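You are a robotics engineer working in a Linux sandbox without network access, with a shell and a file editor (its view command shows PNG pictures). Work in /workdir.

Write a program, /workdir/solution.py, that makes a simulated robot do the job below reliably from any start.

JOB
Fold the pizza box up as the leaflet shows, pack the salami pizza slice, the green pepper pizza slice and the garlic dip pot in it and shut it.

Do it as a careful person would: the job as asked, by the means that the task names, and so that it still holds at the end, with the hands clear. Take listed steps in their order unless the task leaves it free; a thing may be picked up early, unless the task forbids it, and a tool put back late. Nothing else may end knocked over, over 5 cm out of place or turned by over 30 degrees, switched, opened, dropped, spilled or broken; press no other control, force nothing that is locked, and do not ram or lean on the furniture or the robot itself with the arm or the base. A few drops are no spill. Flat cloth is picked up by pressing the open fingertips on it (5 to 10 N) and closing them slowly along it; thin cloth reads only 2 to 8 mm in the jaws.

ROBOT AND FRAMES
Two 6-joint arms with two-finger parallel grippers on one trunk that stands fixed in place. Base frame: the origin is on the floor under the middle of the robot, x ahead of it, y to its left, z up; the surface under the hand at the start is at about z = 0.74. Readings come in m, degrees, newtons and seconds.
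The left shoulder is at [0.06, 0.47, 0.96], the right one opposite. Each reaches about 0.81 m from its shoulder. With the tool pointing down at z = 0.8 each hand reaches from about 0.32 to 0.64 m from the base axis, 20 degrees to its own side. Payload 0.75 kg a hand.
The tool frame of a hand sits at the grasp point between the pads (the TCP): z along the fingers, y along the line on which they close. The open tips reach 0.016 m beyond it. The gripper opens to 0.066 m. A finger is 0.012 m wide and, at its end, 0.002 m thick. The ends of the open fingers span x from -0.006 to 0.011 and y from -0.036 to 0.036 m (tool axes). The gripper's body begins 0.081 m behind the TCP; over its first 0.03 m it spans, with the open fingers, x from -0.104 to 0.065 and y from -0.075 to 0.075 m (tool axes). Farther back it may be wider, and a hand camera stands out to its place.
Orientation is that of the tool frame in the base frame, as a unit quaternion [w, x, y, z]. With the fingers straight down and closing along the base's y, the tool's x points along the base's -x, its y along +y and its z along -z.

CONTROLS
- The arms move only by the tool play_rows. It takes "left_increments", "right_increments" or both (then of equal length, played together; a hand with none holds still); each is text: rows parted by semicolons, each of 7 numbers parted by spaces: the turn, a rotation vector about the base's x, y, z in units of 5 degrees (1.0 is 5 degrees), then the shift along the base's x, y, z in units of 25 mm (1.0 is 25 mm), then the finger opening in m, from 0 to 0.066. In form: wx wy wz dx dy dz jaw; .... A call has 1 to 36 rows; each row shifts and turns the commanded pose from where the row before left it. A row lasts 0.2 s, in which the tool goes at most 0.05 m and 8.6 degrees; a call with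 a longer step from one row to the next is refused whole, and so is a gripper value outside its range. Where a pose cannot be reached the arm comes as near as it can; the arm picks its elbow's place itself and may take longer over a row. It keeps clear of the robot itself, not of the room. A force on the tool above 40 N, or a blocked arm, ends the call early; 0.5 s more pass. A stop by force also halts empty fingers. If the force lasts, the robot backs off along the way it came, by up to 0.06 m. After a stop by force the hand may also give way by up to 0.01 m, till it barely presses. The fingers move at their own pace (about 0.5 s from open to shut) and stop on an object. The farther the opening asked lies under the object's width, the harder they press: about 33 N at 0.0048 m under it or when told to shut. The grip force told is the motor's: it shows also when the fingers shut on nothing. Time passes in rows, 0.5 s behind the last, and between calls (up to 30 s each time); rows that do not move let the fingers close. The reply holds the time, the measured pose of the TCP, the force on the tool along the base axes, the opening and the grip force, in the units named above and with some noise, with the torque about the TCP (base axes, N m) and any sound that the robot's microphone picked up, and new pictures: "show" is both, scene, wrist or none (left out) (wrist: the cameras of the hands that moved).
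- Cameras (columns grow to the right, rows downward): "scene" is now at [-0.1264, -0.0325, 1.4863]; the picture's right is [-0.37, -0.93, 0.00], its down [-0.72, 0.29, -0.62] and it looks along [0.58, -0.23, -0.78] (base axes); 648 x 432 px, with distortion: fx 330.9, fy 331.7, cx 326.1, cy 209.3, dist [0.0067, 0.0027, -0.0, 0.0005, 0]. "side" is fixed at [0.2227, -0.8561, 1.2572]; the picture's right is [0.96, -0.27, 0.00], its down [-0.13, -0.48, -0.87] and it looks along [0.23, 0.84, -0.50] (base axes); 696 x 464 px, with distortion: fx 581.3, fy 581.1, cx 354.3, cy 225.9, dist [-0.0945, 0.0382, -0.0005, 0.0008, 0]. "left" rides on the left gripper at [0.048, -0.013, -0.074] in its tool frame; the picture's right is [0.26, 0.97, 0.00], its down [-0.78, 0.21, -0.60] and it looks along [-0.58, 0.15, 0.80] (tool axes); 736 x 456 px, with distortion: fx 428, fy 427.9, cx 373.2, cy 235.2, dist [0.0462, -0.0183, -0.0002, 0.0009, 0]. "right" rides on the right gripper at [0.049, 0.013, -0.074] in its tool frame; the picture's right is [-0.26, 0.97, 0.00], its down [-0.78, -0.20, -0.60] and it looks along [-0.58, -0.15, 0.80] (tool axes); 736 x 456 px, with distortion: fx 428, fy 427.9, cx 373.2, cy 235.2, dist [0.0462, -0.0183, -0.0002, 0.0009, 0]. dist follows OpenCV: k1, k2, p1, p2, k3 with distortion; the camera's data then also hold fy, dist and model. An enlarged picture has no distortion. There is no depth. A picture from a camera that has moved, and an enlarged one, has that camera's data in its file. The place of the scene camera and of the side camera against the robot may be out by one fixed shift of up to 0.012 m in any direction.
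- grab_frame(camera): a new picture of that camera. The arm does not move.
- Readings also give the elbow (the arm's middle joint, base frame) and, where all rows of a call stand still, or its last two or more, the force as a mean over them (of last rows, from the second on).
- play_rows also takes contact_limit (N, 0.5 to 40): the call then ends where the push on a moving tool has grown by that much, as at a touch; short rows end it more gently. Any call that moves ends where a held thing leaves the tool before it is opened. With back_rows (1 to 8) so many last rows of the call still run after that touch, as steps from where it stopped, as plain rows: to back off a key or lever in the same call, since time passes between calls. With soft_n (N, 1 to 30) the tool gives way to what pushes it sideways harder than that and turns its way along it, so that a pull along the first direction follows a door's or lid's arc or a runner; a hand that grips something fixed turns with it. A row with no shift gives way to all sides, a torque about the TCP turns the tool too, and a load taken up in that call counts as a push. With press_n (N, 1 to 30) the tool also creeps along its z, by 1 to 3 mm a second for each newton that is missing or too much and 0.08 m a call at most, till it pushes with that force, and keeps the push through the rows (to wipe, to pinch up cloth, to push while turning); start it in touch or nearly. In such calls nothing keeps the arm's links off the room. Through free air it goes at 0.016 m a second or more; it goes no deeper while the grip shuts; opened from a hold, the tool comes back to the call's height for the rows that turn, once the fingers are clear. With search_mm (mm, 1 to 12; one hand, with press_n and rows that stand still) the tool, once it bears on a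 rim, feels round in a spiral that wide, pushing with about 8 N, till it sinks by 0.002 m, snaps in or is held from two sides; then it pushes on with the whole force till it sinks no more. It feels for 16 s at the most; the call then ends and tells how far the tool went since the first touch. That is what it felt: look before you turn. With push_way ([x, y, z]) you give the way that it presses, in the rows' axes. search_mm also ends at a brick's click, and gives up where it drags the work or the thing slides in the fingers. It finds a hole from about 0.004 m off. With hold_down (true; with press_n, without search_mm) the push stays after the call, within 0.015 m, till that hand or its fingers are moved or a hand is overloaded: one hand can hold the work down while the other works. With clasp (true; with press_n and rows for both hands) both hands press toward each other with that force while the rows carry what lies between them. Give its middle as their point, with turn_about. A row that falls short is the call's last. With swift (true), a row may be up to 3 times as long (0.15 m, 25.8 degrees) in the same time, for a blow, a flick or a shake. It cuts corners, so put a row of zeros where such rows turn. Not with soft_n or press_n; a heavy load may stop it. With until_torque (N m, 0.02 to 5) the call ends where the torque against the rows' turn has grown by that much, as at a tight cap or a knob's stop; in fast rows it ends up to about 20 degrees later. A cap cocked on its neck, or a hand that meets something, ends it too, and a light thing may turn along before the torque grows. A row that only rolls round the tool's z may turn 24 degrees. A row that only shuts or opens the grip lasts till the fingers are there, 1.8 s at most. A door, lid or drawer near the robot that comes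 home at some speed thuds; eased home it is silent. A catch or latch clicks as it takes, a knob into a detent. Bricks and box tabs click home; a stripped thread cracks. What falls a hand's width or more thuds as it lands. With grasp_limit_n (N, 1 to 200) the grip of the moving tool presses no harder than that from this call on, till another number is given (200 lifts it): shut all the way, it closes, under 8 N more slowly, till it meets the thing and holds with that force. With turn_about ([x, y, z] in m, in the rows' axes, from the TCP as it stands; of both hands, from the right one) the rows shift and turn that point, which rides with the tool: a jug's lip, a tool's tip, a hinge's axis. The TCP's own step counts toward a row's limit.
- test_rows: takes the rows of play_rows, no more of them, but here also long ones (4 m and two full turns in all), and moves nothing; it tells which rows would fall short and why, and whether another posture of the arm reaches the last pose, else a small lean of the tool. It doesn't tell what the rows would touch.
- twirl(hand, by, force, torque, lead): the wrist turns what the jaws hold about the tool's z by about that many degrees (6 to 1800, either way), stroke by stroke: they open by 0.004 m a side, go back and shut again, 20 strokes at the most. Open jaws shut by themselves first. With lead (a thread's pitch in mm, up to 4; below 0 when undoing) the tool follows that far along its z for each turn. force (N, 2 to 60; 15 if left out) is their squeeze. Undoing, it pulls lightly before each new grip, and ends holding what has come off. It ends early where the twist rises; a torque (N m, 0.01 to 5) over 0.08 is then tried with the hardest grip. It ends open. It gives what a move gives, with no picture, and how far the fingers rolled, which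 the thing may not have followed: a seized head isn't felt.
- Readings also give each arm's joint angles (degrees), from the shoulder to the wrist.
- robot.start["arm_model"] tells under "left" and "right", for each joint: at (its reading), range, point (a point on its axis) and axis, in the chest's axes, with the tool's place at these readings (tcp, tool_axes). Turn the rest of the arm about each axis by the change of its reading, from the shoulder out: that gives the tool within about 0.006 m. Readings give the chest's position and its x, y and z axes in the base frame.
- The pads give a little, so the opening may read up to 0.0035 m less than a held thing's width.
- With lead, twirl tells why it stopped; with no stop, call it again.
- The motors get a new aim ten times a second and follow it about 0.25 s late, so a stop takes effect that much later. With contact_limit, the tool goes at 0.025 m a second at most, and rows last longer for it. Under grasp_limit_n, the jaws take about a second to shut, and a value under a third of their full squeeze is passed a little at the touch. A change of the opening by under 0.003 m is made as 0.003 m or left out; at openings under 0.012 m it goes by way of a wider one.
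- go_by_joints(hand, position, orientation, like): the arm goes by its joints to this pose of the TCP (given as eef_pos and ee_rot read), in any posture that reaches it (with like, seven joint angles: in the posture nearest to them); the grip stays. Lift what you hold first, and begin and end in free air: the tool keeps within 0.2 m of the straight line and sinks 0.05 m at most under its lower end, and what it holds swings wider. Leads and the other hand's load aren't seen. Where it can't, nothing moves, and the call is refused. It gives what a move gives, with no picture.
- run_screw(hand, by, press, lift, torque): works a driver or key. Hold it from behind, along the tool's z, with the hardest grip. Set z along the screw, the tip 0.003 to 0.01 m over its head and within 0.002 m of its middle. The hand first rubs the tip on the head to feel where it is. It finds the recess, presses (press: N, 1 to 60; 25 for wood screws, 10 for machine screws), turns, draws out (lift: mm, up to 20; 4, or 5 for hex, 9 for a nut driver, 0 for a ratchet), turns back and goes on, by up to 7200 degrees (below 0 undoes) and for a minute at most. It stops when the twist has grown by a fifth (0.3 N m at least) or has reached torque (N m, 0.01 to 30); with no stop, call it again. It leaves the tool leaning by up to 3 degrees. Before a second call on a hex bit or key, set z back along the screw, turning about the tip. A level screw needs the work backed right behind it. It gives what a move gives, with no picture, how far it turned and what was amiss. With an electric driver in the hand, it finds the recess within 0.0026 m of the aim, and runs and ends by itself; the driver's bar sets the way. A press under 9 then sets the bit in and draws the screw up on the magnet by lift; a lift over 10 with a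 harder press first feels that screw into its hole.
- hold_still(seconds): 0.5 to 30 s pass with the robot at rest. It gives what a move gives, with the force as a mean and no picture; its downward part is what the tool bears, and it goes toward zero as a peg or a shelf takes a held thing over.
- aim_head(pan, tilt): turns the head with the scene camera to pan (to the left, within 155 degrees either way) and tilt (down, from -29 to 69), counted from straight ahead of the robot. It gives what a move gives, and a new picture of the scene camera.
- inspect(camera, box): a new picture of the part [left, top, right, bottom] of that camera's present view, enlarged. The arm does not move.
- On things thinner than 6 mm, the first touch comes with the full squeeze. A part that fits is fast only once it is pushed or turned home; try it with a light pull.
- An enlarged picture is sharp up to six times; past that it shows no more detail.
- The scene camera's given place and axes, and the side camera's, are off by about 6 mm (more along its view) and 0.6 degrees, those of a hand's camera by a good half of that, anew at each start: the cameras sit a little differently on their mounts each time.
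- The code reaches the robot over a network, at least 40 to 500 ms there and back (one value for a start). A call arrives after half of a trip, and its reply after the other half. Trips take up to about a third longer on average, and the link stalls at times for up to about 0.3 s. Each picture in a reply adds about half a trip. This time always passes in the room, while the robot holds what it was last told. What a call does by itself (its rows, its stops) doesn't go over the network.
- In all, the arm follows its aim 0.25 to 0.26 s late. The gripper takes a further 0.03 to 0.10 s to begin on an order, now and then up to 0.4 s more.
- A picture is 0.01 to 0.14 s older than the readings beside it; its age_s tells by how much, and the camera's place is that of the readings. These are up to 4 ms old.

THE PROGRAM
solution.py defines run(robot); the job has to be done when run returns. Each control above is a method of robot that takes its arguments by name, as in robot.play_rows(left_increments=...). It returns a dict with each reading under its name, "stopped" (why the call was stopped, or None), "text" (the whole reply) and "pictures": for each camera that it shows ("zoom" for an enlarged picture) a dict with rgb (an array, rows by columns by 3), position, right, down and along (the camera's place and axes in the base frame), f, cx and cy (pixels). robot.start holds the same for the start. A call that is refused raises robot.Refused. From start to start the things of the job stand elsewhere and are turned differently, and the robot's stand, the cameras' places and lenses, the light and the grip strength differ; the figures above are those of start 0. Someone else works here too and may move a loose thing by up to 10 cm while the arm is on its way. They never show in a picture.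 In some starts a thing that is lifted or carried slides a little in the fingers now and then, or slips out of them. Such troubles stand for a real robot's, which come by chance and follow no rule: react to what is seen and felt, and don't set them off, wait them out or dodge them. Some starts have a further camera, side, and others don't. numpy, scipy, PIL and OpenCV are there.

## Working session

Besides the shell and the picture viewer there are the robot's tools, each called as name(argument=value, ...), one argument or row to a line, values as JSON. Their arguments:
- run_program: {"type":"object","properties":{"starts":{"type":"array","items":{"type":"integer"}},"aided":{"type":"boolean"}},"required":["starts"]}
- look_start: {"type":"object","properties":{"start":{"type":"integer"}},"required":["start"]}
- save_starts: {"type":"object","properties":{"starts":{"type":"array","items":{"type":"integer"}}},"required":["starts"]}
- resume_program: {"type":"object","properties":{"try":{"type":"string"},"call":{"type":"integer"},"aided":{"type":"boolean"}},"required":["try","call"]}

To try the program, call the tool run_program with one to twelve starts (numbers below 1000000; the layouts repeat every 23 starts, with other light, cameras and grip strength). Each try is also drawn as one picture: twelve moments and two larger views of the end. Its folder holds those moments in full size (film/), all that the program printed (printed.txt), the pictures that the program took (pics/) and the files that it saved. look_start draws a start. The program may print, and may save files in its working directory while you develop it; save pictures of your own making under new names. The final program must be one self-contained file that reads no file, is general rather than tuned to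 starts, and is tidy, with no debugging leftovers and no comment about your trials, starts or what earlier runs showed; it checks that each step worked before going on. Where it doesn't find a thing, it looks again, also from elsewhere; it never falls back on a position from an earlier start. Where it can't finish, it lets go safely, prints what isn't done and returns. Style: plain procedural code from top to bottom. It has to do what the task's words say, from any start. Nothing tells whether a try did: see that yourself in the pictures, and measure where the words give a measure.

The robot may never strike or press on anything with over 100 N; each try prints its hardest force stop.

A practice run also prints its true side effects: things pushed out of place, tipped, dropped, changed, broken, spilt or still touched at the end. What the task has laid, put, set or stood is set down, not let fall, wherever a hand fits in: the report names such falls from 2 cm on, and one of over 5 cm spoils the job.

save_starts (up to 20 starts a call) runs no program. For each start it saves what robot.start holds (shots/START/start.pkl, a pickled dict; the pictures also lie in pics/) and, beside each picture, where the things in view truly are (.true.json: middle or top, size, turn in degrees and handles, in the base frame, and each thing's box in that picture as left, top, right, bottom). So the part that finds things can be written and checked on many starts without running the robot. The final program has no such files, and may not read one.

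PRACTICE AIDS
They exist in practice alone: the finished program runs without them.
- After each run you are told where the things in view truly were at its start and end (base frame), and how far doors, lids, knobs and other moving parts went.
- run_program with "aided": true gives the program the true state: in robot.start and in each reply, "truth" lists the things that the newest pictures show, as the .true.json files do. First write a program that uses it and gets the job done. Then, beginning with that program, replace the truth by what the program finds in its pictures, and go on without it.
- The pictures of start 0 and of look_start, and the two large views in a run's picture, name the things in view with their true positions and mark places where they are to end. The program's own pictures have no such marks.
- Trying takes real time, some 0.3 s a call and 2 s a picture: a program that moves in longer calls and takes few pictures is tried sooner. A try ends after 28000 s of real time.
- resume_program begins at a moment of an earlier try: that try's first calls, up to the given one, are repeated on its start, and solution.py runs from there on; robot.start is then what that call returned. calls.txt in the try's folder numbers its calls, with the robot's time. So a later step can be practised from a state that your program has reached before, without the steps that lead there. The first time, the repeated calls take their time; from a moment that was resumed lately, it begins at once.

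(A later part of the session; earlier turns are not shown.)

View /workdir/m.png

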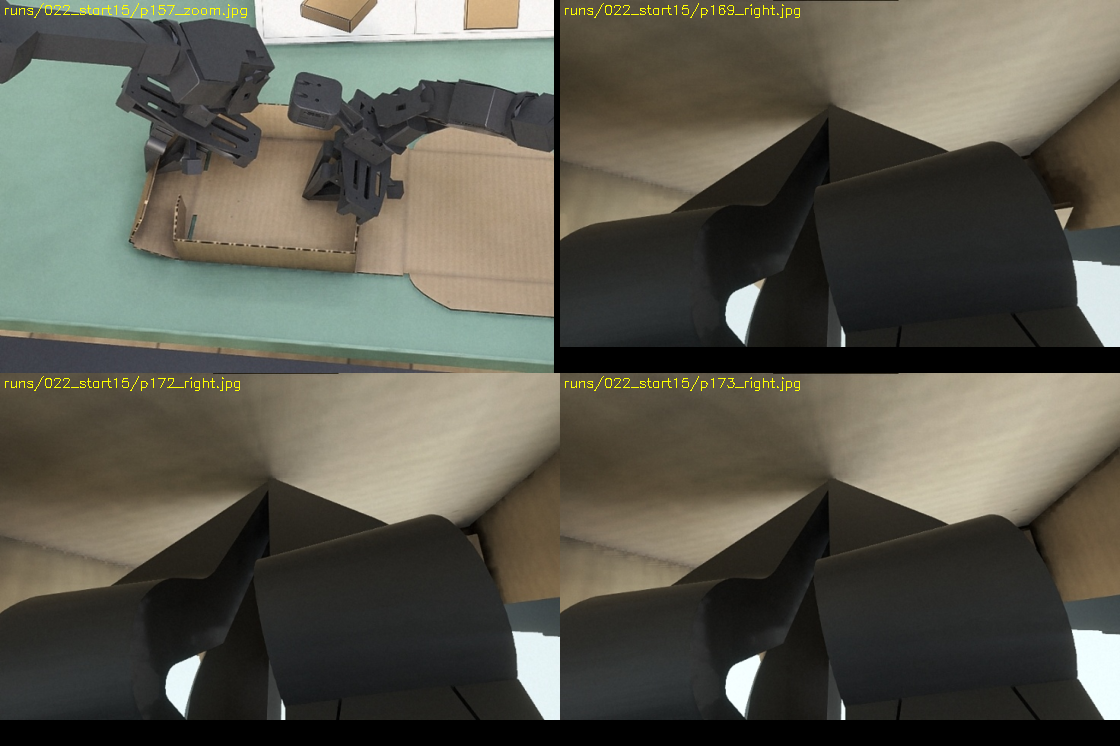

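```bash
cd /workdir; ls; ls dev; wc -l dev/*.py; cat dev/core.py
```

```text
dev
geo.py
last.sh
lg.sh
m.png
mont.py
pics
runs
shots
solution.py
start0
summ.py
tc.py
arm15.py
build.py
cal1.py
cal2.py
cal3.py
core.py
dry.py
e1.py
e2.py
e3.py
e4.py
e5.py
e6.py
e7.py
grid.py
hooks.py
kin0.py
lagfit.py
lib0.py
lib1.py
lib2.py
main.py
p2.py
plan.py
stiff.py
stiff2.py
stiff3.py
t1.py
t2.py
t3.py
tips.py
top.py
vis0.py
x1.py
    2 dev/arm15.py
    8 dev/build.py
   28 dev/cal1.py
   10 dev/cal2.py
   45 dev/cal3.py
  312 dev/core.py
   64 dev/dry.py
   19 dev/e1.py
   18 dev/e2.py
   25 dev/e3.py
   27 dev/e4.py
   30 dev/e5.py
   12 dev/e6.py
   34 dev/e7.py
   14 dev/grid.py
   57 dev/hooks.py
   24 dev/kin0.py
   21 dev/lagfit.py
   61 dev/lib0.py
  119 dev/lib1.py
  131 dev/lib2.py
    5 dev/main.py
    7 dev/p2.py
   43 dev/plan.py
    7 dev/stiff.py
   15 dev/stiff2.py
   23 dev/stiff3.py
   63 dev/t1.py
  121 dev/t2.py
  187 dev/t3.py
   12 dev/tips.py
   12 dev/top.py
   43 dev/vis0.py
   19 dev/x1.py
 1618 total
import cv2
import numpy as np
from scipy.optimize import least_squares
from scipy.spatial.transform import Rotation

# Lengths are in mm, angles in degrees, forces in N. Places are given in the
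# table frame: the base frame, raised to the table's top.
TABLE = 740.0
HANDS = ("left", "right")
X, Y, Z = np.eye(3)
WORLD = np.eye(4)

JOINTS = [0, 1, 3, 4, 5, 6]
STIFFNESS = np.array([80, 250, 225, 38, 110, 20]) * 1000.0
FRICTION_LAG = np.array([0.18, 0.68, 0.45, 0.08, 0.1, 0.27])
OPEN = 66.0

S = {}      # what is known of the room
ARM = {}    # what is known of each arm


class Trouble(Exception):
    pass


# ---------------------------------------------------------------- geometry

def turn(axis, angle=1.0):
    return cv2.Rodrigues(np.radians(np.array(axis, float) * angle))[0]


def turn_of(R):
    return np.degrees(Rotation.from_matrix(R).as_rotvec())


def unit(v):
    return np.array(v, float) / np.linalg.norm(v)


def sin(a):
    return np.sin(np.radians(a))


def cos(a):
    return np.cos(np.radians(a))


def frame(origin, R=np.eye(3)):
    T = np.eye(4)
    T[:3, :3], T[:3, 3] = R, origin
    return T


def apply(T, points):
    return np.array(points, float) @ T[:3, :3].T + T[:3, 3]


def unapply(T, points):
    return (np.array(points, float) - T[:3, 3]) @ T[:3, :3]


def tool(along, closing):
    z = unit(along)
    y = unit(closing - z * np.dot(closing, z))
    return np.array([np.cross(y, z), y, z]).T


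# -------------------------------------------------------------------- arms

def kinematics(hand, q):
    """Place, axes and Jacobian (per radian) of the TCP at six joint angles."""
    model = ARM[hand]["model"]
    R, t, points, axes = np.eye(3), S["chest"], [], []
    for angle, j in zip(q, JOINTS):
        axis, point = unit(model["axis"][j]), np.array(model["point"][j]) * 1000
        points.append(R @ point + t)
        axes.append(R @ axis)
        Q = turn(axis, angle - model["at"][j])
        R, t = R @ Q, t + R @ (point - Q @ point)
    p = R @ model["tcp"] * 1000 + t
    jacobian = np.vstack([np.cross(axes, p - np.array(points)).T, np.transpose(axes)])
    return p, R @ np.transpose(model["tool_axes"]), jacobian


def solve_joints(hand, p, R, q):
    weight = np.array([0.001] * 3 + [1] * 3)
    q = np.array(q, float)
    for _ in range(40):
        p1, R1, jacobian = kinematics(hand, q)
        miss = np.r_[p - p1, np.radians(turn_of(R @ R1.T))] * weight
        if np.abs(miss).max() < 5e-5:
            break
        J = jacobian * weight[:, None]
        step = np.degrees(np.linalg.solve(J.T @ J + 1e-4 * np.eye(6), J.T @ miss))
        q += step * min(1, 20 / np.abs(step).max())
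        q[2] = max(q[2], 2)
    return q


def read_pose(hand):
    w, *v = S["reply"][hand + "_ee_rot"]
    p = np.array(S["reply"][hand + "_eef_pos"]) * 1000 - Z * TABLE
    return p, Rotation.from_quat([*v, w]).as_matrix()


def read_joints(hand):
    q = np.array(S["reply"][hand + "_joint angles"])[JOINTS]
    return solve_joints(hand, *read_pose(hand), q)


def pose(hand):
    return kinematics(hand, read_joints(hand) + ARM[hand]["offset"])[:2]


def gap(hand):
    return S["reply"][hand + "_finger_gap"] * 1000


def where(hand, tip, T=WORLD):
    p, R = pose(hand)
    return unapply(T, p + R @ tip)


def fingertip(side, jaw=OPEN):
    return np.array([1, side * jaw / 2, 16.0])


MID_TIP = fingertip(0)


def way(T, point, R, jaw, tip=MID_TIP, force=(0, 0, 0)):
    """A waypoint: the tool's point `tip` is at `point` of frame T and pushes with `force`."""
    Q = T[:3, :3]
    return dict(point=apply(T, point), R=Q @ R, jaw=jaw, tip=np.array(tip, float),
                force=Q @ np.array(force, float))


def tcp_of(w):
    return w["point"] - w["R"] @ w["tip"]


def take_stock(hand):
    """Makes the pose that the hand has reached its aim."""
    arm = ARM[hand]
    arm["sent"] = read_pose(hand)
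    arm["q"] = read_joints(hand) + arm["offset"]
    arm["bias"] = np.zeros(6)
    arm["aim"] = way(WORLD, *pose(hand), arm["aim"]["jaw"], np.zeros(3))


def between(a, b, share):
    mix = {k: a[k] + (b[k] - a[k]) * share for k in ("point", "jaw", "tip", "force")}
    return dict(mix, R=turn(turn_of(b["R"] @ a["R"].T), share) @ a["R"])


def row_for(hand, w):
    """The row that brings the hand to w, allowing for the joints' friction, sag and give."""
    arm = ARM[hand]
    q = solve_joints(hand, tcp_of(w), w["R"], arm["q"])
    arm["drift"] = np.clip(arm["drift"] + (q - arm["q"]) / 0.1, -1, 1)
    arm["q"], arm["aim"] = q, w
    _, R, jacobian = kinematics(hand, q)
    sag = np.array([0, -0.55, -0.95, jacobian[3:, 3] @ np.cross(R[:, 2], Z), 0, 0])
    load = jacobian.T @ np.r_[w["force"], np.cross(R @ w["tip"], w["force"])]
    q = q - arm["offset"] + arm["bias"] + FRICTION_LAG * arm["drift"] + sag + np.degrees(load / STIFFNESS)
    p, R, _ = kinematics(hand, q)
    p0, R0 = arm["sent"]
    spin, shift = turn_of(R @ R0.T), p - p0
    spin *= 8.5 / max(8.5, np.linalg.norm(spin))
    shift *= 49 / max(49, np.linalg.norm(shift))
    arm["sent"] = (p0 + shift, turn(spin) @ R0)
    return " ".join("%.4f" % v for v in [*spin / 5, *shift / 25, np.clip(w["jaw"], 0, OPEN) / 1000])


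def control(name, **arguments):
    reply = getattr(S["robot"], name)(**arguments)
    if "left_eef_pos" in reply:
        S["reply"] = reply
    return reply


def move(ways, step=30, rest=1, **options):
    """Takes one hand or both through their waypoints, leg by leg together. False if it was stopped."""
    paths = {hand: [ARM[hand]["aim"]] for hand in ways}
    for leg in range(max(map(len, ways.values()))):
        ends, count = {}, 1
        for hand in ways:
            a, b = paths[hand][-1], ways[hand][min(leg, len(ways[hand]) - 1)]
            a = dict(a, point=tcp_of(a) + a["R"] @ b["tip"], tip=b["tip"]) \
                if np.linalg.norm(a["tip"] - b["tip"]) > abs(a["jaw"] - b["jaw"]) / 2 + 0.1 else a
            ends[hand] = a, b
            count = max(count, np.linalg.norm(b["point"] - a["point"]) / step,
                        np.linalg.norm(turn_of(b["R"] @ a["R"].T)) / min(7, step),
                        np.linalg.norm(b["force"] - a["force"]) / 4)
        count = int(np.ceil(count))
        for hand in ways:
            paths[hand] += [between(*ends[hand], (k + 1) / count) for k in range(count)]
    paths = {hand: path[1:] + path[-1:] * rest for hand, path in paths.items()}
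    for first in range(0, max(map(len, paths.values())), 36):
        rows = {hand + "_increments": ";".join(row_for(hand, w) for w in path[first:first + 36])
                for hand, path in paths.items()}
        if control("play_rows", **rows, **options)["stopped"]:
            for hand in paths:
                take_stock(hand)
            return False
    return True


def go(hand, *ways, **options):
    return move({hand: list(ways)}, **options)


def swing(hand, w):
    """Waypoints to w through free air, by the joints, so that the wrist stays within its range."""
    start = ARM[hand]["q"]
    end = solve_joints(hand, tcp_of(w), w["R"], [45, 20, 90, 0, 60, 0])
    end[5] = (end[5] + 180) % 360 - 180
    count = int(np.abs(end - start).max() / 20) + 1
    low = min(tcp_of(w)[2], tcp_of(ARM[hand]["aim"])[2])
    ways = []
    for k in range(1, count):
        p, R, _ = kinematics(hand, start + (end - start) * k / count)
        ways.append(way(WORLD, [p[0], p[1], max(p[2], low)], R, w["jaw"], np.zeros(3)))
    return ways + [w]


def travel(hand, w, *then, **options):
    return go(hand, *swing(hand, w), *then, **options)


def miss(hand):
    aim = ARM[hand]["aim"]
    return aim["point"] - where(hand, aim["tip"])


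def settle(*hands, within=1.2):
    """Removes what is left of the error in free air."""
    for _ in range(3):
        hands = [hand for hand in hands if np.linalg.norm(miss(hand)) > within]
        if not hands:
            return
        for hand in hands:
            arm = ARM[hand]
            q = read_joints(hand) + arm["offset"]
            arm["bias"] = 0.7 * arm["bias"] + np.clip(arm["q"] - q, -2, 2) * 0.7
            arm["q"] = q
        move({hand: [ARM[hand]["aim"]] for hand in hands}, rest=2)


def wake(robot):
    S.update(robot=robot, reply=robot.start)
    S["chest"] = np.array(robot.start["chest position"]) * 1000 - Z * TABLE
    for hand, side in zip(HANDS, (1, -1)):
        ARM[hand] = dict(model=robot.start["arm_model"][hand], side=side, offset=np.zeros(6),
                         drift=np.zeros(6), aim=dict(jaw=OPEN))
        take_stock(hand)
        ARM[hand]["sent"] = (read_pose(hand)[0] + [2.5, -1.5 * side, 7.5], tool(-Z, Y))


# --------------------------------------------------------------- the blank
# The box's frame has its origin on the table under the middle of the floor;
# x points to the far side wall, y to the front wall. A panel is given by its
# parent, a point on its crease, the way it reaches from there and its outline.

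CARD = 3.0


def mirrored(outline):
    return [(-x, y) for x, y in outline[::-1]]


def whole(half):
    return half + mirrored(half)


PANELS = {
    "floor": (None, (0, 0), 0, whole([(91.5, -96.6), (91.5, 96.6)])),
    "front wall": ("floor", (0, 96.6), 90, whole([(92.5, 96.6), (92.5, 145.5)])),
    "wall top": ("front wall", (0, 145.5), 90, whole([(89, 145.5), (89, 152.2)])),
    "inner wall": ("wall top", (0, 152.2), 90, whole([(88.7, 152.2), (86, 200.2), (68, 200.2), (66, 203.1),
                                                      (34, 203.1), (32, 200.2)])),
    "back wall": ("floor", (0, -96.6), -90, whole([(91.3, -145.6), (91.3, -96.6)])),
    "lid": ("back wall", (0, -145.6), -90, whole([(87, -328.8), (87, -145.6)])),
    "flap": ("lid", (0, -328.8), -90, whole([(70.5, -368.3), (81.5, -328.8)])),
}
for name, parent, (x, y), heading, outline in [
        ("side", "floor", (91.5, 0), 0, [(91.5, -93.6), (140.6, -93.6), (140.6, 93.6), (91.5, 93.6)]),
        ("front ear", "%s side", (117, 93.2), 90, [(95, 93.6), (138.8, 93.6), (138.8, 133), (128.5, 153.5), (95, 153.5)]),
        ("back ear", "%s side", (117, -93.2), -90, [(94.5, -149.3), (128.5, -149.3), (138.5, -130), (138.5, -93.6), (94.5, -93.6)]),
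        ("wing", "lid", (87, -251), 0, [(87, -321), (128, -305.5), (128, -197), (118.5, -176), (109, -163), (101, -156.5),
                                        (95, -153.5), (87, -152)])]:
    PANELS["far " + name] = (parent.replace("%s", "far"), (x, y), heading, outline)
    PANELS["near " + name] = (parent.replace("%s", "near"), (-x, y), 180 - heading, mirrored(outline))


def crease_on_blank(name):
    _, point, heading, _ = PANELS[name]
    return frame([*point, CARD / 2], turn(Z, heading))


def panel_frame(name, box, folds):
    """Takes points of the flat blank to where they are with the box and its folds as given."""
    if name == "floor":
        return box
    C = crease_on_blank(name)
    return panel_frame(PANELS[name][0], box, folds) @ C @ frame([0, 0, 0], turn(Y, -folds[name])) @ np.linalg.inv(C)


def crease(name):
    """A crease's frame: y along it, x the way its panel reaches when open, z the way it folds."""
    return panel_frame(PANELS[name][0], S["box"], S["folds"]) @ crease_on_blank(name)
```

```bash
cd /workdir; cat dev/hooks.py dev/t3.py dev/main.py dev/build.py; cat lg.sh last.sh tc.py
```

```text
# ------------------------------------------------------------ development hooks
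import pickle, base64, zlib
np.set_printoptions(precision=1,suppress=True,linewidth=200)
D=dict(n=0,T={},log=[],tag='')
TN={'far side':'left side','near side':'right side','far front ear':'left front ear','near front ear':'right front ear','far back ear':'left back ear','near back ear':'right back ear','far wing':'left lid wing','near wing':'right lid wing','flap':'lid flap'}
def note(*a):
    with open('log.txt','a') as f: print(D['n'],*a,file=f)
def control(name,**kw):
    r=getattr(S['robot'],name)(**kw); D['n']+=1
    if 'left_eef_pos' in r: S['reply']=r
    if 'truth' in r: D['T'].update({t['name'].replace('pizza box ',''):t for t in r['truth']})
    d={k:v for k,v in r.items() if k not in('pictures','arm_model')}
    d['pictures']={c:{k:v for k,v in p.items() if k!='rgb'} for c,p in r.get('pictures',{}).items()}
    for c,p in r.get('pictures',{}).items(): cv2.imwrite('p%03d_%s.jpg'%(D['n'],c),p['rgb'][:,:,::-1],[1,96])
    d.update(n=D['n'],name=name,kw=kw,state=state() if r.get('pictures') else None,aim={h:ARM[h]['aim'] for h in HANDS},sent={h:ARM[h]['sent'] for h in HANDS},T=dict(D['T']))
    D['log'].append(d)
    if r.get('stopped'): note('STOP',r['stopped'][:150])
    for l in r['text'].split('\n'):
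        if any(w in l for w in('sound','heard','short','click','thud','reach','itself')): note('>>',l[:200])
    if 'out of reach' in r['text'] or r.get('stopped'):
        D['bad']=D.get('bad',0)+1
        if D['bad']>2: raise Trouble('abort')
    return r
def state():
    s={k:v for k,v in S.items() if k!='robot' and not k.startswith('_')}
    s['reply']={k:v for k,v in S['reply'].items() if k not in('pictures','truth','text','arm_model')}
    return pickle.dumps((s,ARM,D['n'],D['T']))
def mark(name):
    open('mark_%s.pkl'%name,'wb').write(state()); note('MARK',name)
def true_folds():
    return {p:D['T'].get(TN.get(p,p),{}).get('now',0) for p in PANELS if p!='floor'}
def true_box():
    t=D['T']['pizza box'];c=np.array(t['centre'])*1000;c[2]=0
    return frame(c,turn(Z,t['yaw']-180))
def aided_look():
    if 'dry' in D: return
    control('grab_frame',camera='scene');S['box']=true_box();S['folds']=true_folds()
def st(tag,hand,T=None,parts=()):
    if 'dry' in D: return
    T=S['box'] if T is None else T;a=ARM[hand]['aim'];Q=T[:3,:3].T;t=D['T']['pizza box'];f=true_folds();b=np.linalg.inv(S['box'])@true_box()
    note(tag,hand[0],where(hand,a['tip'],T),'rot',Q@turn_of(pose(hand)[1]@a['R'].T),'F',np.round(Q@S['reply'][hand+'_ft_force']).astype(int),'gap %.1f'%gap(hand),'box %.0f %.0f %.0f'%(b[0,3],b[1,3],turn_of(b[:3,:3])[2]),'tilt %d'%t['tilt'] if t['tilt'] else '',*[f[p] for p in parts])
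def peek(cam='scene',size=420,P=(0,0,30)):
    if 'dry' in D: return
    c=S['cams'][cam];d=(apply(S['box'],P)+Z*TABLE)/1000-c['position'];z=d@c['along'];u=c['f']*(d@c['right'])/z+c['cx'];v=c['f']*(d@c['down'])/z+c['cy'];s=c['f']*size/1000/z
    return control('inspect',camera=cam,box=[max(0,int(u-s*.75)),max(0,int(v-s/2)),min(int(2*c['cx'])-16,int(u+s*.75)),min(int(2*c['cy'])-16,int(v+s/2))])
def run(robot):
    if RESUME:
        s,a,D['n'],D['T']=pickle.loads(zlib.decompress(base64.b64decode(RESUME)));S.update(s);ARM.update(a);S['robot']=robot
    else:
        wake(robot);S['cams']={k:{a:b for a,b in p.items() if a!='rgb'} for k,p in robot.start['pictures'].items()}
        D['T'].update({t['name'].replace('pizza box ',''):t for t in robot.start.get('truth',[])})
    try: main()
    except Trouble as e: note('TROUBLE',e)
    finally:
        note('END',{k:v for k,v in true_folds().items() if abs(v)>1})
        pickle.dump(D['log'],open('log.pkl','wb'))
def set_offsets():
    if 'dry' in D: return
    for h,o in(('left',[0.78,-0.08,0.5,-2.61,-1.04,3.45]),('right',[-0.99,-0.01,-0.7,1.95,2.1,-2.27])):
        ARM[h]['offset']=np.array(o);sent=ARM[h]['sent'];take_stock(h);ARM[h]['sent']=sent
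look=aided_look
def other_hand(hand): return HANDS[hand=='left']
def reaching(hand,point,least=10):
    """Tool axes that lean in the arm's own plane, as far as the reach asks for."""
    out=(point-S['chest']-np.array(ARM[hand]['model']['point'][1])*1000)*[1,1,0]
    lean=np.degrees(np.arcsin(np.clip((np.linalg.norm(out)-540)/216,sin(least),0.75)))
    return tool(unit(out)*sin(lean)-Z*cos(lean),np.cross(Z,out))
def parked(hand):
    p=np.array([300,430*ARM[hand]['side'],190.])
    return way(WORLD,p,reaching(hand,p,0),OPEN)
def on_card(hand,spot,height,force=(0,0,0),T=None):
    T=S['box'] if T is None else T
    s=ARM[hand]['side'];lean,jaw=spot[2:] or (30,OPEN)
    return way(T,[*spot[:2],height],tool(-Z*cos(lean)-s*Y*sin(lean),s*X),jaw,(6,0,16),force)
def shifted(w,by,**changes): return dict(w,point=w['point']+by,**changes)
def risen(hand,height=110):
    w=ARM[hand]['aim'];return shifted(w,Z*max(0,height-w['point'][2]),force=np.zeros(3))
def clear(*hands):
    move({h:[risen(h)] for h in hands},rest=0)
    move({h:swing(h,parked(h)) for h in hands})
def hold(hand,spot,press):
    travel(hand,on_card(hand,spot,110),on_card(hand,spot,12));settle(hand,within=3)
    go(hand,on_card(hand,spot,CARD),on_card(hand,spot,CARD,-press*Z),step=4)
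def let_go(*hands):
    move({h:[dict(ARM[h]['aim'],force=np.zeros(3)),shifted(ARM[h]['aim'],12*Z,force=np.zeros(3))] for h in hands},step=6,rest=0)
    clear(*hands)
def slide_to(x,y,spots={'left':(0,30),'right':(0,-237)}):
    D['tag']='slide'
    goal=frame([x,y,0])
    move({h:swing(h,on_card(h,spots[h],110)) for h in HANDS},rest=0)
    move({h:[on_card(h,spots[h],12)] for h in HANDS});settle(*HANDS,within=3)
    move({h:[on_card(h,spots[h],CARD),on_card(h,spots[h],CARD,-9*Z)] for h in HANDS},step=5)
    drag={h:4*unit(apply(goal,[*spots[h],0])-apply(S['box'],[*spots[h],0]))-9*Z for h in HANDS}
    move({h:[on_card(h,spots[h],CARD,drag[h],goal),on_card(h,spots[h],CARD,drag[h],goal),on_card(h,spots[h],CARD,-9*Z,goal)] for h in HANDS},step=6,rest=2)
    for h in HANDS: st('slid',h,goal)
    for h in HANDS: ARM[h]['aim']=shifted(ARM[h]['aim'],-miss(h)*[1,1,0])
    S['box']=goal;let_go(*HANDS)
def scoop(lean,cant,side):
    """Tool axes in a crease's frame: the jaws close across the crease."""
    up=X*sin(lean)+Z*cos(lean)
    return tool(-up*cos(cant)-Y*sin(cant),side*(X*cos(lean)-Z*sin(lean)))
def radial(a): return X*cos(a)+Z*sin(a)
def holding(hand,spot,press,against=np.zeros(3)):
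    """The holder's waypoint; it meets most of the level push of the other hand."""
    return on_card(hand,spot,CARD,-press*Z-0.8*(S['box'][:3,:3].T@against)*[1,1,0])
def work(hand,ways,spot,press=22,**options):
    other=other_hand(hand)
    return move({hand:ways,other:[holding(other,spot,press,w['force']) for w in ways]},**options)
def angle_of(p): return np.degrees(np.arctan2(p[2],p[0]))%360 if p[0]<0 else np.degrees(np.arctan2(p[2],p[0]))
def nudge(hand,by):
    arm=ARM[hand];arm['bias']=arm['bias']+solve_joints(hand,tcp_of(arm['aim'])+by,arm['aim']['R'],arm['q'])-arm['q']
def follow(hand,spot,at,C,angles,calls,tag,ps,inward=0,again=0,step=6):
    """Carries a panel round its crease; what the hand falls behind is made up for in the next stretch."""
    for arc in np.array_split(angles,calls)+[angles[-1:]]*again:
        work(hand,[at(a) for a in arc],spot,step=step);st('%s %d'%(tag,arc[-1]),hand,C,ps)
        out=C[:3,:3]@unit(where(hand,ARM[hand]['aim']['tip'],C)*[1,0,1]);ahead=np.cross(out,C[:3,1])
        lag=np.clip(miss(hand)@ahead,-10,10)
        if again and arc[-1]==angles[-1] and abs(lag)<1.5: break
        nudge(hand,0.7*lag*ahead+inward*np.clip(miss(hand)@out,-8,8)*out)
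def fold_up(name,hand,spot,length,top,place,need=7,ps=()):
    D['tag']=name;ps=[name,*ps]
    C=crease(name);C=C@frame([0,unapply(C,apply(S['box'],[*place,0]))[1],0])
    own,away=S['box'][:3,1]*ARM[hand]['side'],S['box'][:3,0]
    sense=np.sign((own+away)@C[:3,1]);side=sense if name=='near side' else -sense
    def at(point,force,lean=16,cant=25,toe=4,jaw=OPEN):
        R=turn(Z,toe*sense)@scoop(lean,cant*sense,side)
        return way(C,point,R,jaw,fingertip(side,jaw)+6*sense*side*X,force)
    push=max(7,1.7*need)
    def flat(out,height,force): return at([length+out,0,height],force,6,-3,-8)
    travel(hand,flat(7,110,0*Z),flat(7,9,0*Z));settle(hand)
    go(hand,flat(7,-1,-5*Z),step=4);st('down',hand,C,ps)
    work(hand,[flat(1.7,-1,-(push+2)*X-5*Z)],spot,step=2);st('edge',hand,C,ps)
    work(hand,[at([length+1.5,0,-1.5],-(push+1)*X-4*Z,6,25,-8)],spot,step=2.5);st('roll',hand,C,ps)
    work(hand,[at([length-2,0,-1.5],-(push+2)*X-3*Z)],spot,step=2.5);st('toe',hand,C,ps)
    def under(a,off=0,load=1):
        depth=np.interp(a,[30,72],[5,length*0.25])
        p=radial(a)*length-radial(max(a,72))*depth-radial(a+90)*(CARD/2+off)
        force=need*min(1,a/15)*radial(a+90)-np.interp(a,[15,30,45,90],[push,need,0.55*need,0.15*need])*radial(a)
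        return at(p,force*load,jaw=np.interp(a,[30,70],[OPEN,30]))
    follow(hand,spot,under,C,np.arange(8,45,2.),5,'lift',ps)
    follow(hand,spot,under,C,np.arange(top,45,-3.)[::-1],5,'over',ps,0.4,again=3,step=8)
    control('hold_still',seconds=4);st('held',hand,C,ps)
    rest=min(85,0.665*(top-15)-5)
    ARM[hand]['bias']*=0
    if name=='front wall': return work(hand,[under(a,0,(a-50)/40) for a in range(85,60,-4)],spot)
    work(hand,[under(a,min(5,(top-a)/8),0) for a in np.linspace(top-5,rest,10)],spot,step=10);st('back',hand,C,ps)
    if 'dry' in D: S['folds'][name]=0.665*(top-15)
    go(hand,shifted(ARM[hand]['aim'],C[:3,:3]@radial(rest)*(0.25*length+5)),step=10,rest=0);go(hand,risen(hand))
def finger(side,jaw):
    return np.array([[1+x*(6+d/3),side*(jaw/2+y),16-d] for d in range(0,50,2) for x in(-1,1) for y in(0.035*d,2+0.4*d)])
def push_ear(name,hand,over):
    D['tag']=name;ps=[name,PANELS[name][0]]
    C=crease(name);up=np.sign(C[2,1])*Y;jaw=40
    R=C[:3,:3].T@on_card(hand,(0,0),0)['R']@turn(Z,180);side=-np.sign(R[2,1]);tip=fingertip(side,jaw)
    shape=(finger(side,jaw)-tip)@R.T;shape=shape[shape@up<38]
    def at(a,height=0,off=0,F=0):
        n=radial(a+90)
        return way(C,radial(a)*42-n*((shape@n).max()+CARD/2+off)+up*(height-16),R,jaw,tip,F*n)
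    travel(hand,at(0,100,15),at(0,0,15));settle(hand,within=2)
    for arc in np.array_split(np.linspace(0,over,24),4):
        go(hand,*[at(a,F=2) for a in arc],step=8,show='both' if arc[-1]==over else 'none');st('push %d'%arc[-1],hand,C,ps)
    control('hold_still',seconds=3);st('held',hand,C,ps)
    go(hand,*[at(a,off=3) for a in np.linspace(over-15,75,6)],at(75,100,5),step=12);st('free',hand,C,ps)
    if 'dry' in D: S['folds'][name]=90
def chain(a,top,inner,r=48):
    """A point on the inner wall's outer face, in the front crease's frame."""
    return 48.9*radial(a)+6.7*radial(a+top)+r*radial(a+top+inner)-radial(a+top+inner+90)*CARD/2
def press_wall(name,hand):
    D['tag']='press '+name;C=crease(name)@frame([0,unapply(crease(name),apply(S['box'],[0,50,0]))[1],0])
    R=C[:3,:3].T@on_card(hand,(0,0),0)['R']@turn(Z,180);jaw=50;tip=fingertip(np.sign(R[0,1]),jaw)
    def at(a,up=0,F=0): return way(C,radial(a)*32-radial(a+90)*CARD/2+up*Z,R,jaw,tip,F*radial(a+90))
    travel(hand,at(55,70),at(55));settle(hand,within=2)
    go(hand,at(80,0,1),at(96,0,4),step=4,rest=5);st('in',hand,C,[name])
    go(hand,at(60),at(60,70),step=10);st('out',hand,C,[name])
FPS=['front wall','wall top','inner wall','far front ear','near front ear','far side','near side']
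FSPOT=(0,-35,40,0)
def crease_front():
    D['tag']='front';hand='left';spot=FSPOT;ps=FPS
    C=crease('front wall')
    hold('right',spot,22)
    for n in('near side','far side'): press_wall(n,'left')
    fold_up('front wall',hand,spot,103.6,88,(0,0),3.5,ps[1:]);st('back',hand,C,ps)
    def wrench(a,top,inner,r,jaw,twist,F=0):
        return way(C,chain(a,top,inner,r),scoop(90-a-top-inner-twist,0,1),jaw,fingertip(1,jaw),F*radial(a+90))
    work(hand,[wrench(60,3,3,22,30,-6,1),wrench(60,3,3,8,30,-4,1),wrench(58,2,2,8,4,0,1)],spot,rest=3,step=5,show='both');st('straddle',hand,C,ps)
    for part in np.array_split(np.linspace(0,1,16),4):
        work(hand,[wrench(np.interp(u,[0,0.6],[58,30]),np.interp(u,[0,0.3],[2,14]),2+72*u,8,4,np.interp(u,[0,0.2],[0,7]),-np.interp(u,[0,0.3,0.6],[0,6.5,9.5])) for u in part],spot,step=5);st('wrench %.1f'%part[-1],hand,C,ps)
    control('hold_still',seconds=3);peek();st('held',hand,C,ps)
    work(hand,[wrench(40,8,55,8,4,3,-4),wrench(47,2,38,8,4,0),dict(wrench(47,2,38,8,40,0),tip=MID_TIP),dict(wrench(47,2,38,70,40,0),tip=MID_TIP)],spot,step=8);st('out',hand,C,ps)
def roll_front():
    D['tag']='roll';hand='left';spot=FSPOT;ps=FPS
    C=crease('front wall')
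    def pusher(a,top,inner,F=0*Z,off=0):
        b=a+top+inner;lean=np.interp(top+inner,[80,165],[40,0]);p=chain(a,top,inner,33)
        jaw=min(60,(1.5-p[0])/cos(lean)) if top+inner>=85 else 56
        thick=np.interp(top+inner,[120,170],[2,0])
        return way(C,p-radial(b+90)*(off+thick),scoop(lean,0,1),jaw,fingertip(-1,jaw),F)
    go(hand,shifted(pusher(47,2,38,off=25),45*Z),pusher(47,2,38,off=25),pusher(47,2,38,off=6));settle(hand);st('under',hand,C,ps)
    keys=np.array([[47,2,38,0,0],[68,6,46,-2.5,-1.5],[88,11,55,-2.5,-5],[88,15,70,-1,-8],[88,50,72,-2,-8],[89,80,80,-4,-4],[90,90,90,-5,-2]])
    for part in np.array_split(np.arange(0,6.01,0.2),12):
        ws=[]
        for u in part:
            a,top,inner,fx,fz=[np.interp(u,range(7),k) for k in keys.T]
            ws.append(pusher(a,top,inner,fx*X+fz*Z))
        work(hand,ws,spot,step=5,show='both');st('roll %.1f'%u,hand,C,ps)
        nudge(hand,0.5*np.clip(miss(hand),-6,6))
    def clamp(jaw,F): return way(C,[-3.3,0,16],scoop(0,0,1),jaw,MID_TIP,F)
    work(hand,[clamp(0,-6*X-4*Z)],spot,rest=5,show='both');st('clamp',hand,C,ps);mark('clamped')
    ARM[hand]['bias']*=0
    work(hand,[clamp(0,0*X),clamp(30,0*X)],spot,rest=3,show='both');st('open',hand,C,ps)
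    if 'dry' in D: S['folds'].update({'front wall':90,'wall top':90,'inner wall':90})
    clear(hand);let_go('right')
STEPS=[]
def step(f): STEPS.append(f);return f
@step
def begin():
    set_offsets()
    r=control('aim_head',pan=5,tilt=55)
    if 'dry' not in D: S['cams']['scene']={a:b for a,b in r['pictures']['scene'].items() if a!='rgb'}
    look()
@step
def near():
    slide_to(410,122);look()
    spot=(15,-2);hold('left',spot,22)
    fold_up('near side','right',spot,49.1,142,(0,-68));clear('right');let_go('left');look()
@step
def far():
    spot=(0,-25,35,OPEN);hold('right',spot,22)
    fold_up('far side','left',spot,49.1,142,(0,42));look()
@step
def ears():
    for n in('far front ear','near front ear'): push_ear(n,'left',142)
    clear('left');let_go('right');look()
    hold('left',(0,20),15)
    for n in('far back ear','near back ear'): push_ear(n,'right',145)
    clear('right');let_go('left');look();peek()
@step
def front():
    if min(S['folds'][n] for n in PANELS if 'ear' in n.split())<60: return
    crease_front()
@step
def roll():
    roll_front();look();peek()
def main():
    names=[f.__name__ for f in STEPS]
    for f in STEPS[names.index(FROM) if FROM else 0:]:
        mark(f.__name__);f()
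    mark('end')
import sys,base64,zlib,pickle,glob
# build.py "parts" [run mark]
src=''.join(open('/workdir/dev/'+f+'.py').read()+'\n' for f in sys.argv[1].split())
res=''
if len(sys.argv)>2:
    d=glob.glob('/workdir/runs/%s*'%sys.argv[2])[0];b=open(d+'/mark_%s.pkl'%sys.argv[3],'rb').read()
    res=base64.b64encode(zlib.compress(b)).decode();print('resume',d.split('/')[-1],'call',pickle.loads(b)[2])
open('/workdir/solution.py','w').write(src+'RESUME=%r\nFROM=%r\n'%(res,sys.argv[3] if res else None))
d=$(sh /workdir/last.sh); cat $d/log.txt | sed 's/rot \[[^]]*\] //; s/  */ /g' | cut -c1-${1:-150}
ls -d /workdir/runs/* | sort | tail -1
import sys,pickle,glob,numpy as np
d=sorted(glob.glob('/workdir/runs/%s*'%sys.argv[1]))[0];L=pickle.load(open(d+'/log.pkl','rb'));a,b=int(sys.argv[2]),int(sys.argv[3])
names=sys.argv[4].split(',');last=None
for r in L:
    if a<=r['n']<=b:
        T=r['T'];v=[T.get(n,{}).get('now',0) for n in names]+[round(c*1000) for c in T['pizza box']['centre']]+[T['pizza box']['yaw']]
        if last is None or np.abs(np.array(v)-last).max()>0.9: print(r['n'],'%.0f'%r['time'],r['name'][:5],''.join(k[0] for k in r['kw'] if 'incr' in k),*v);last=np.array(v)
```

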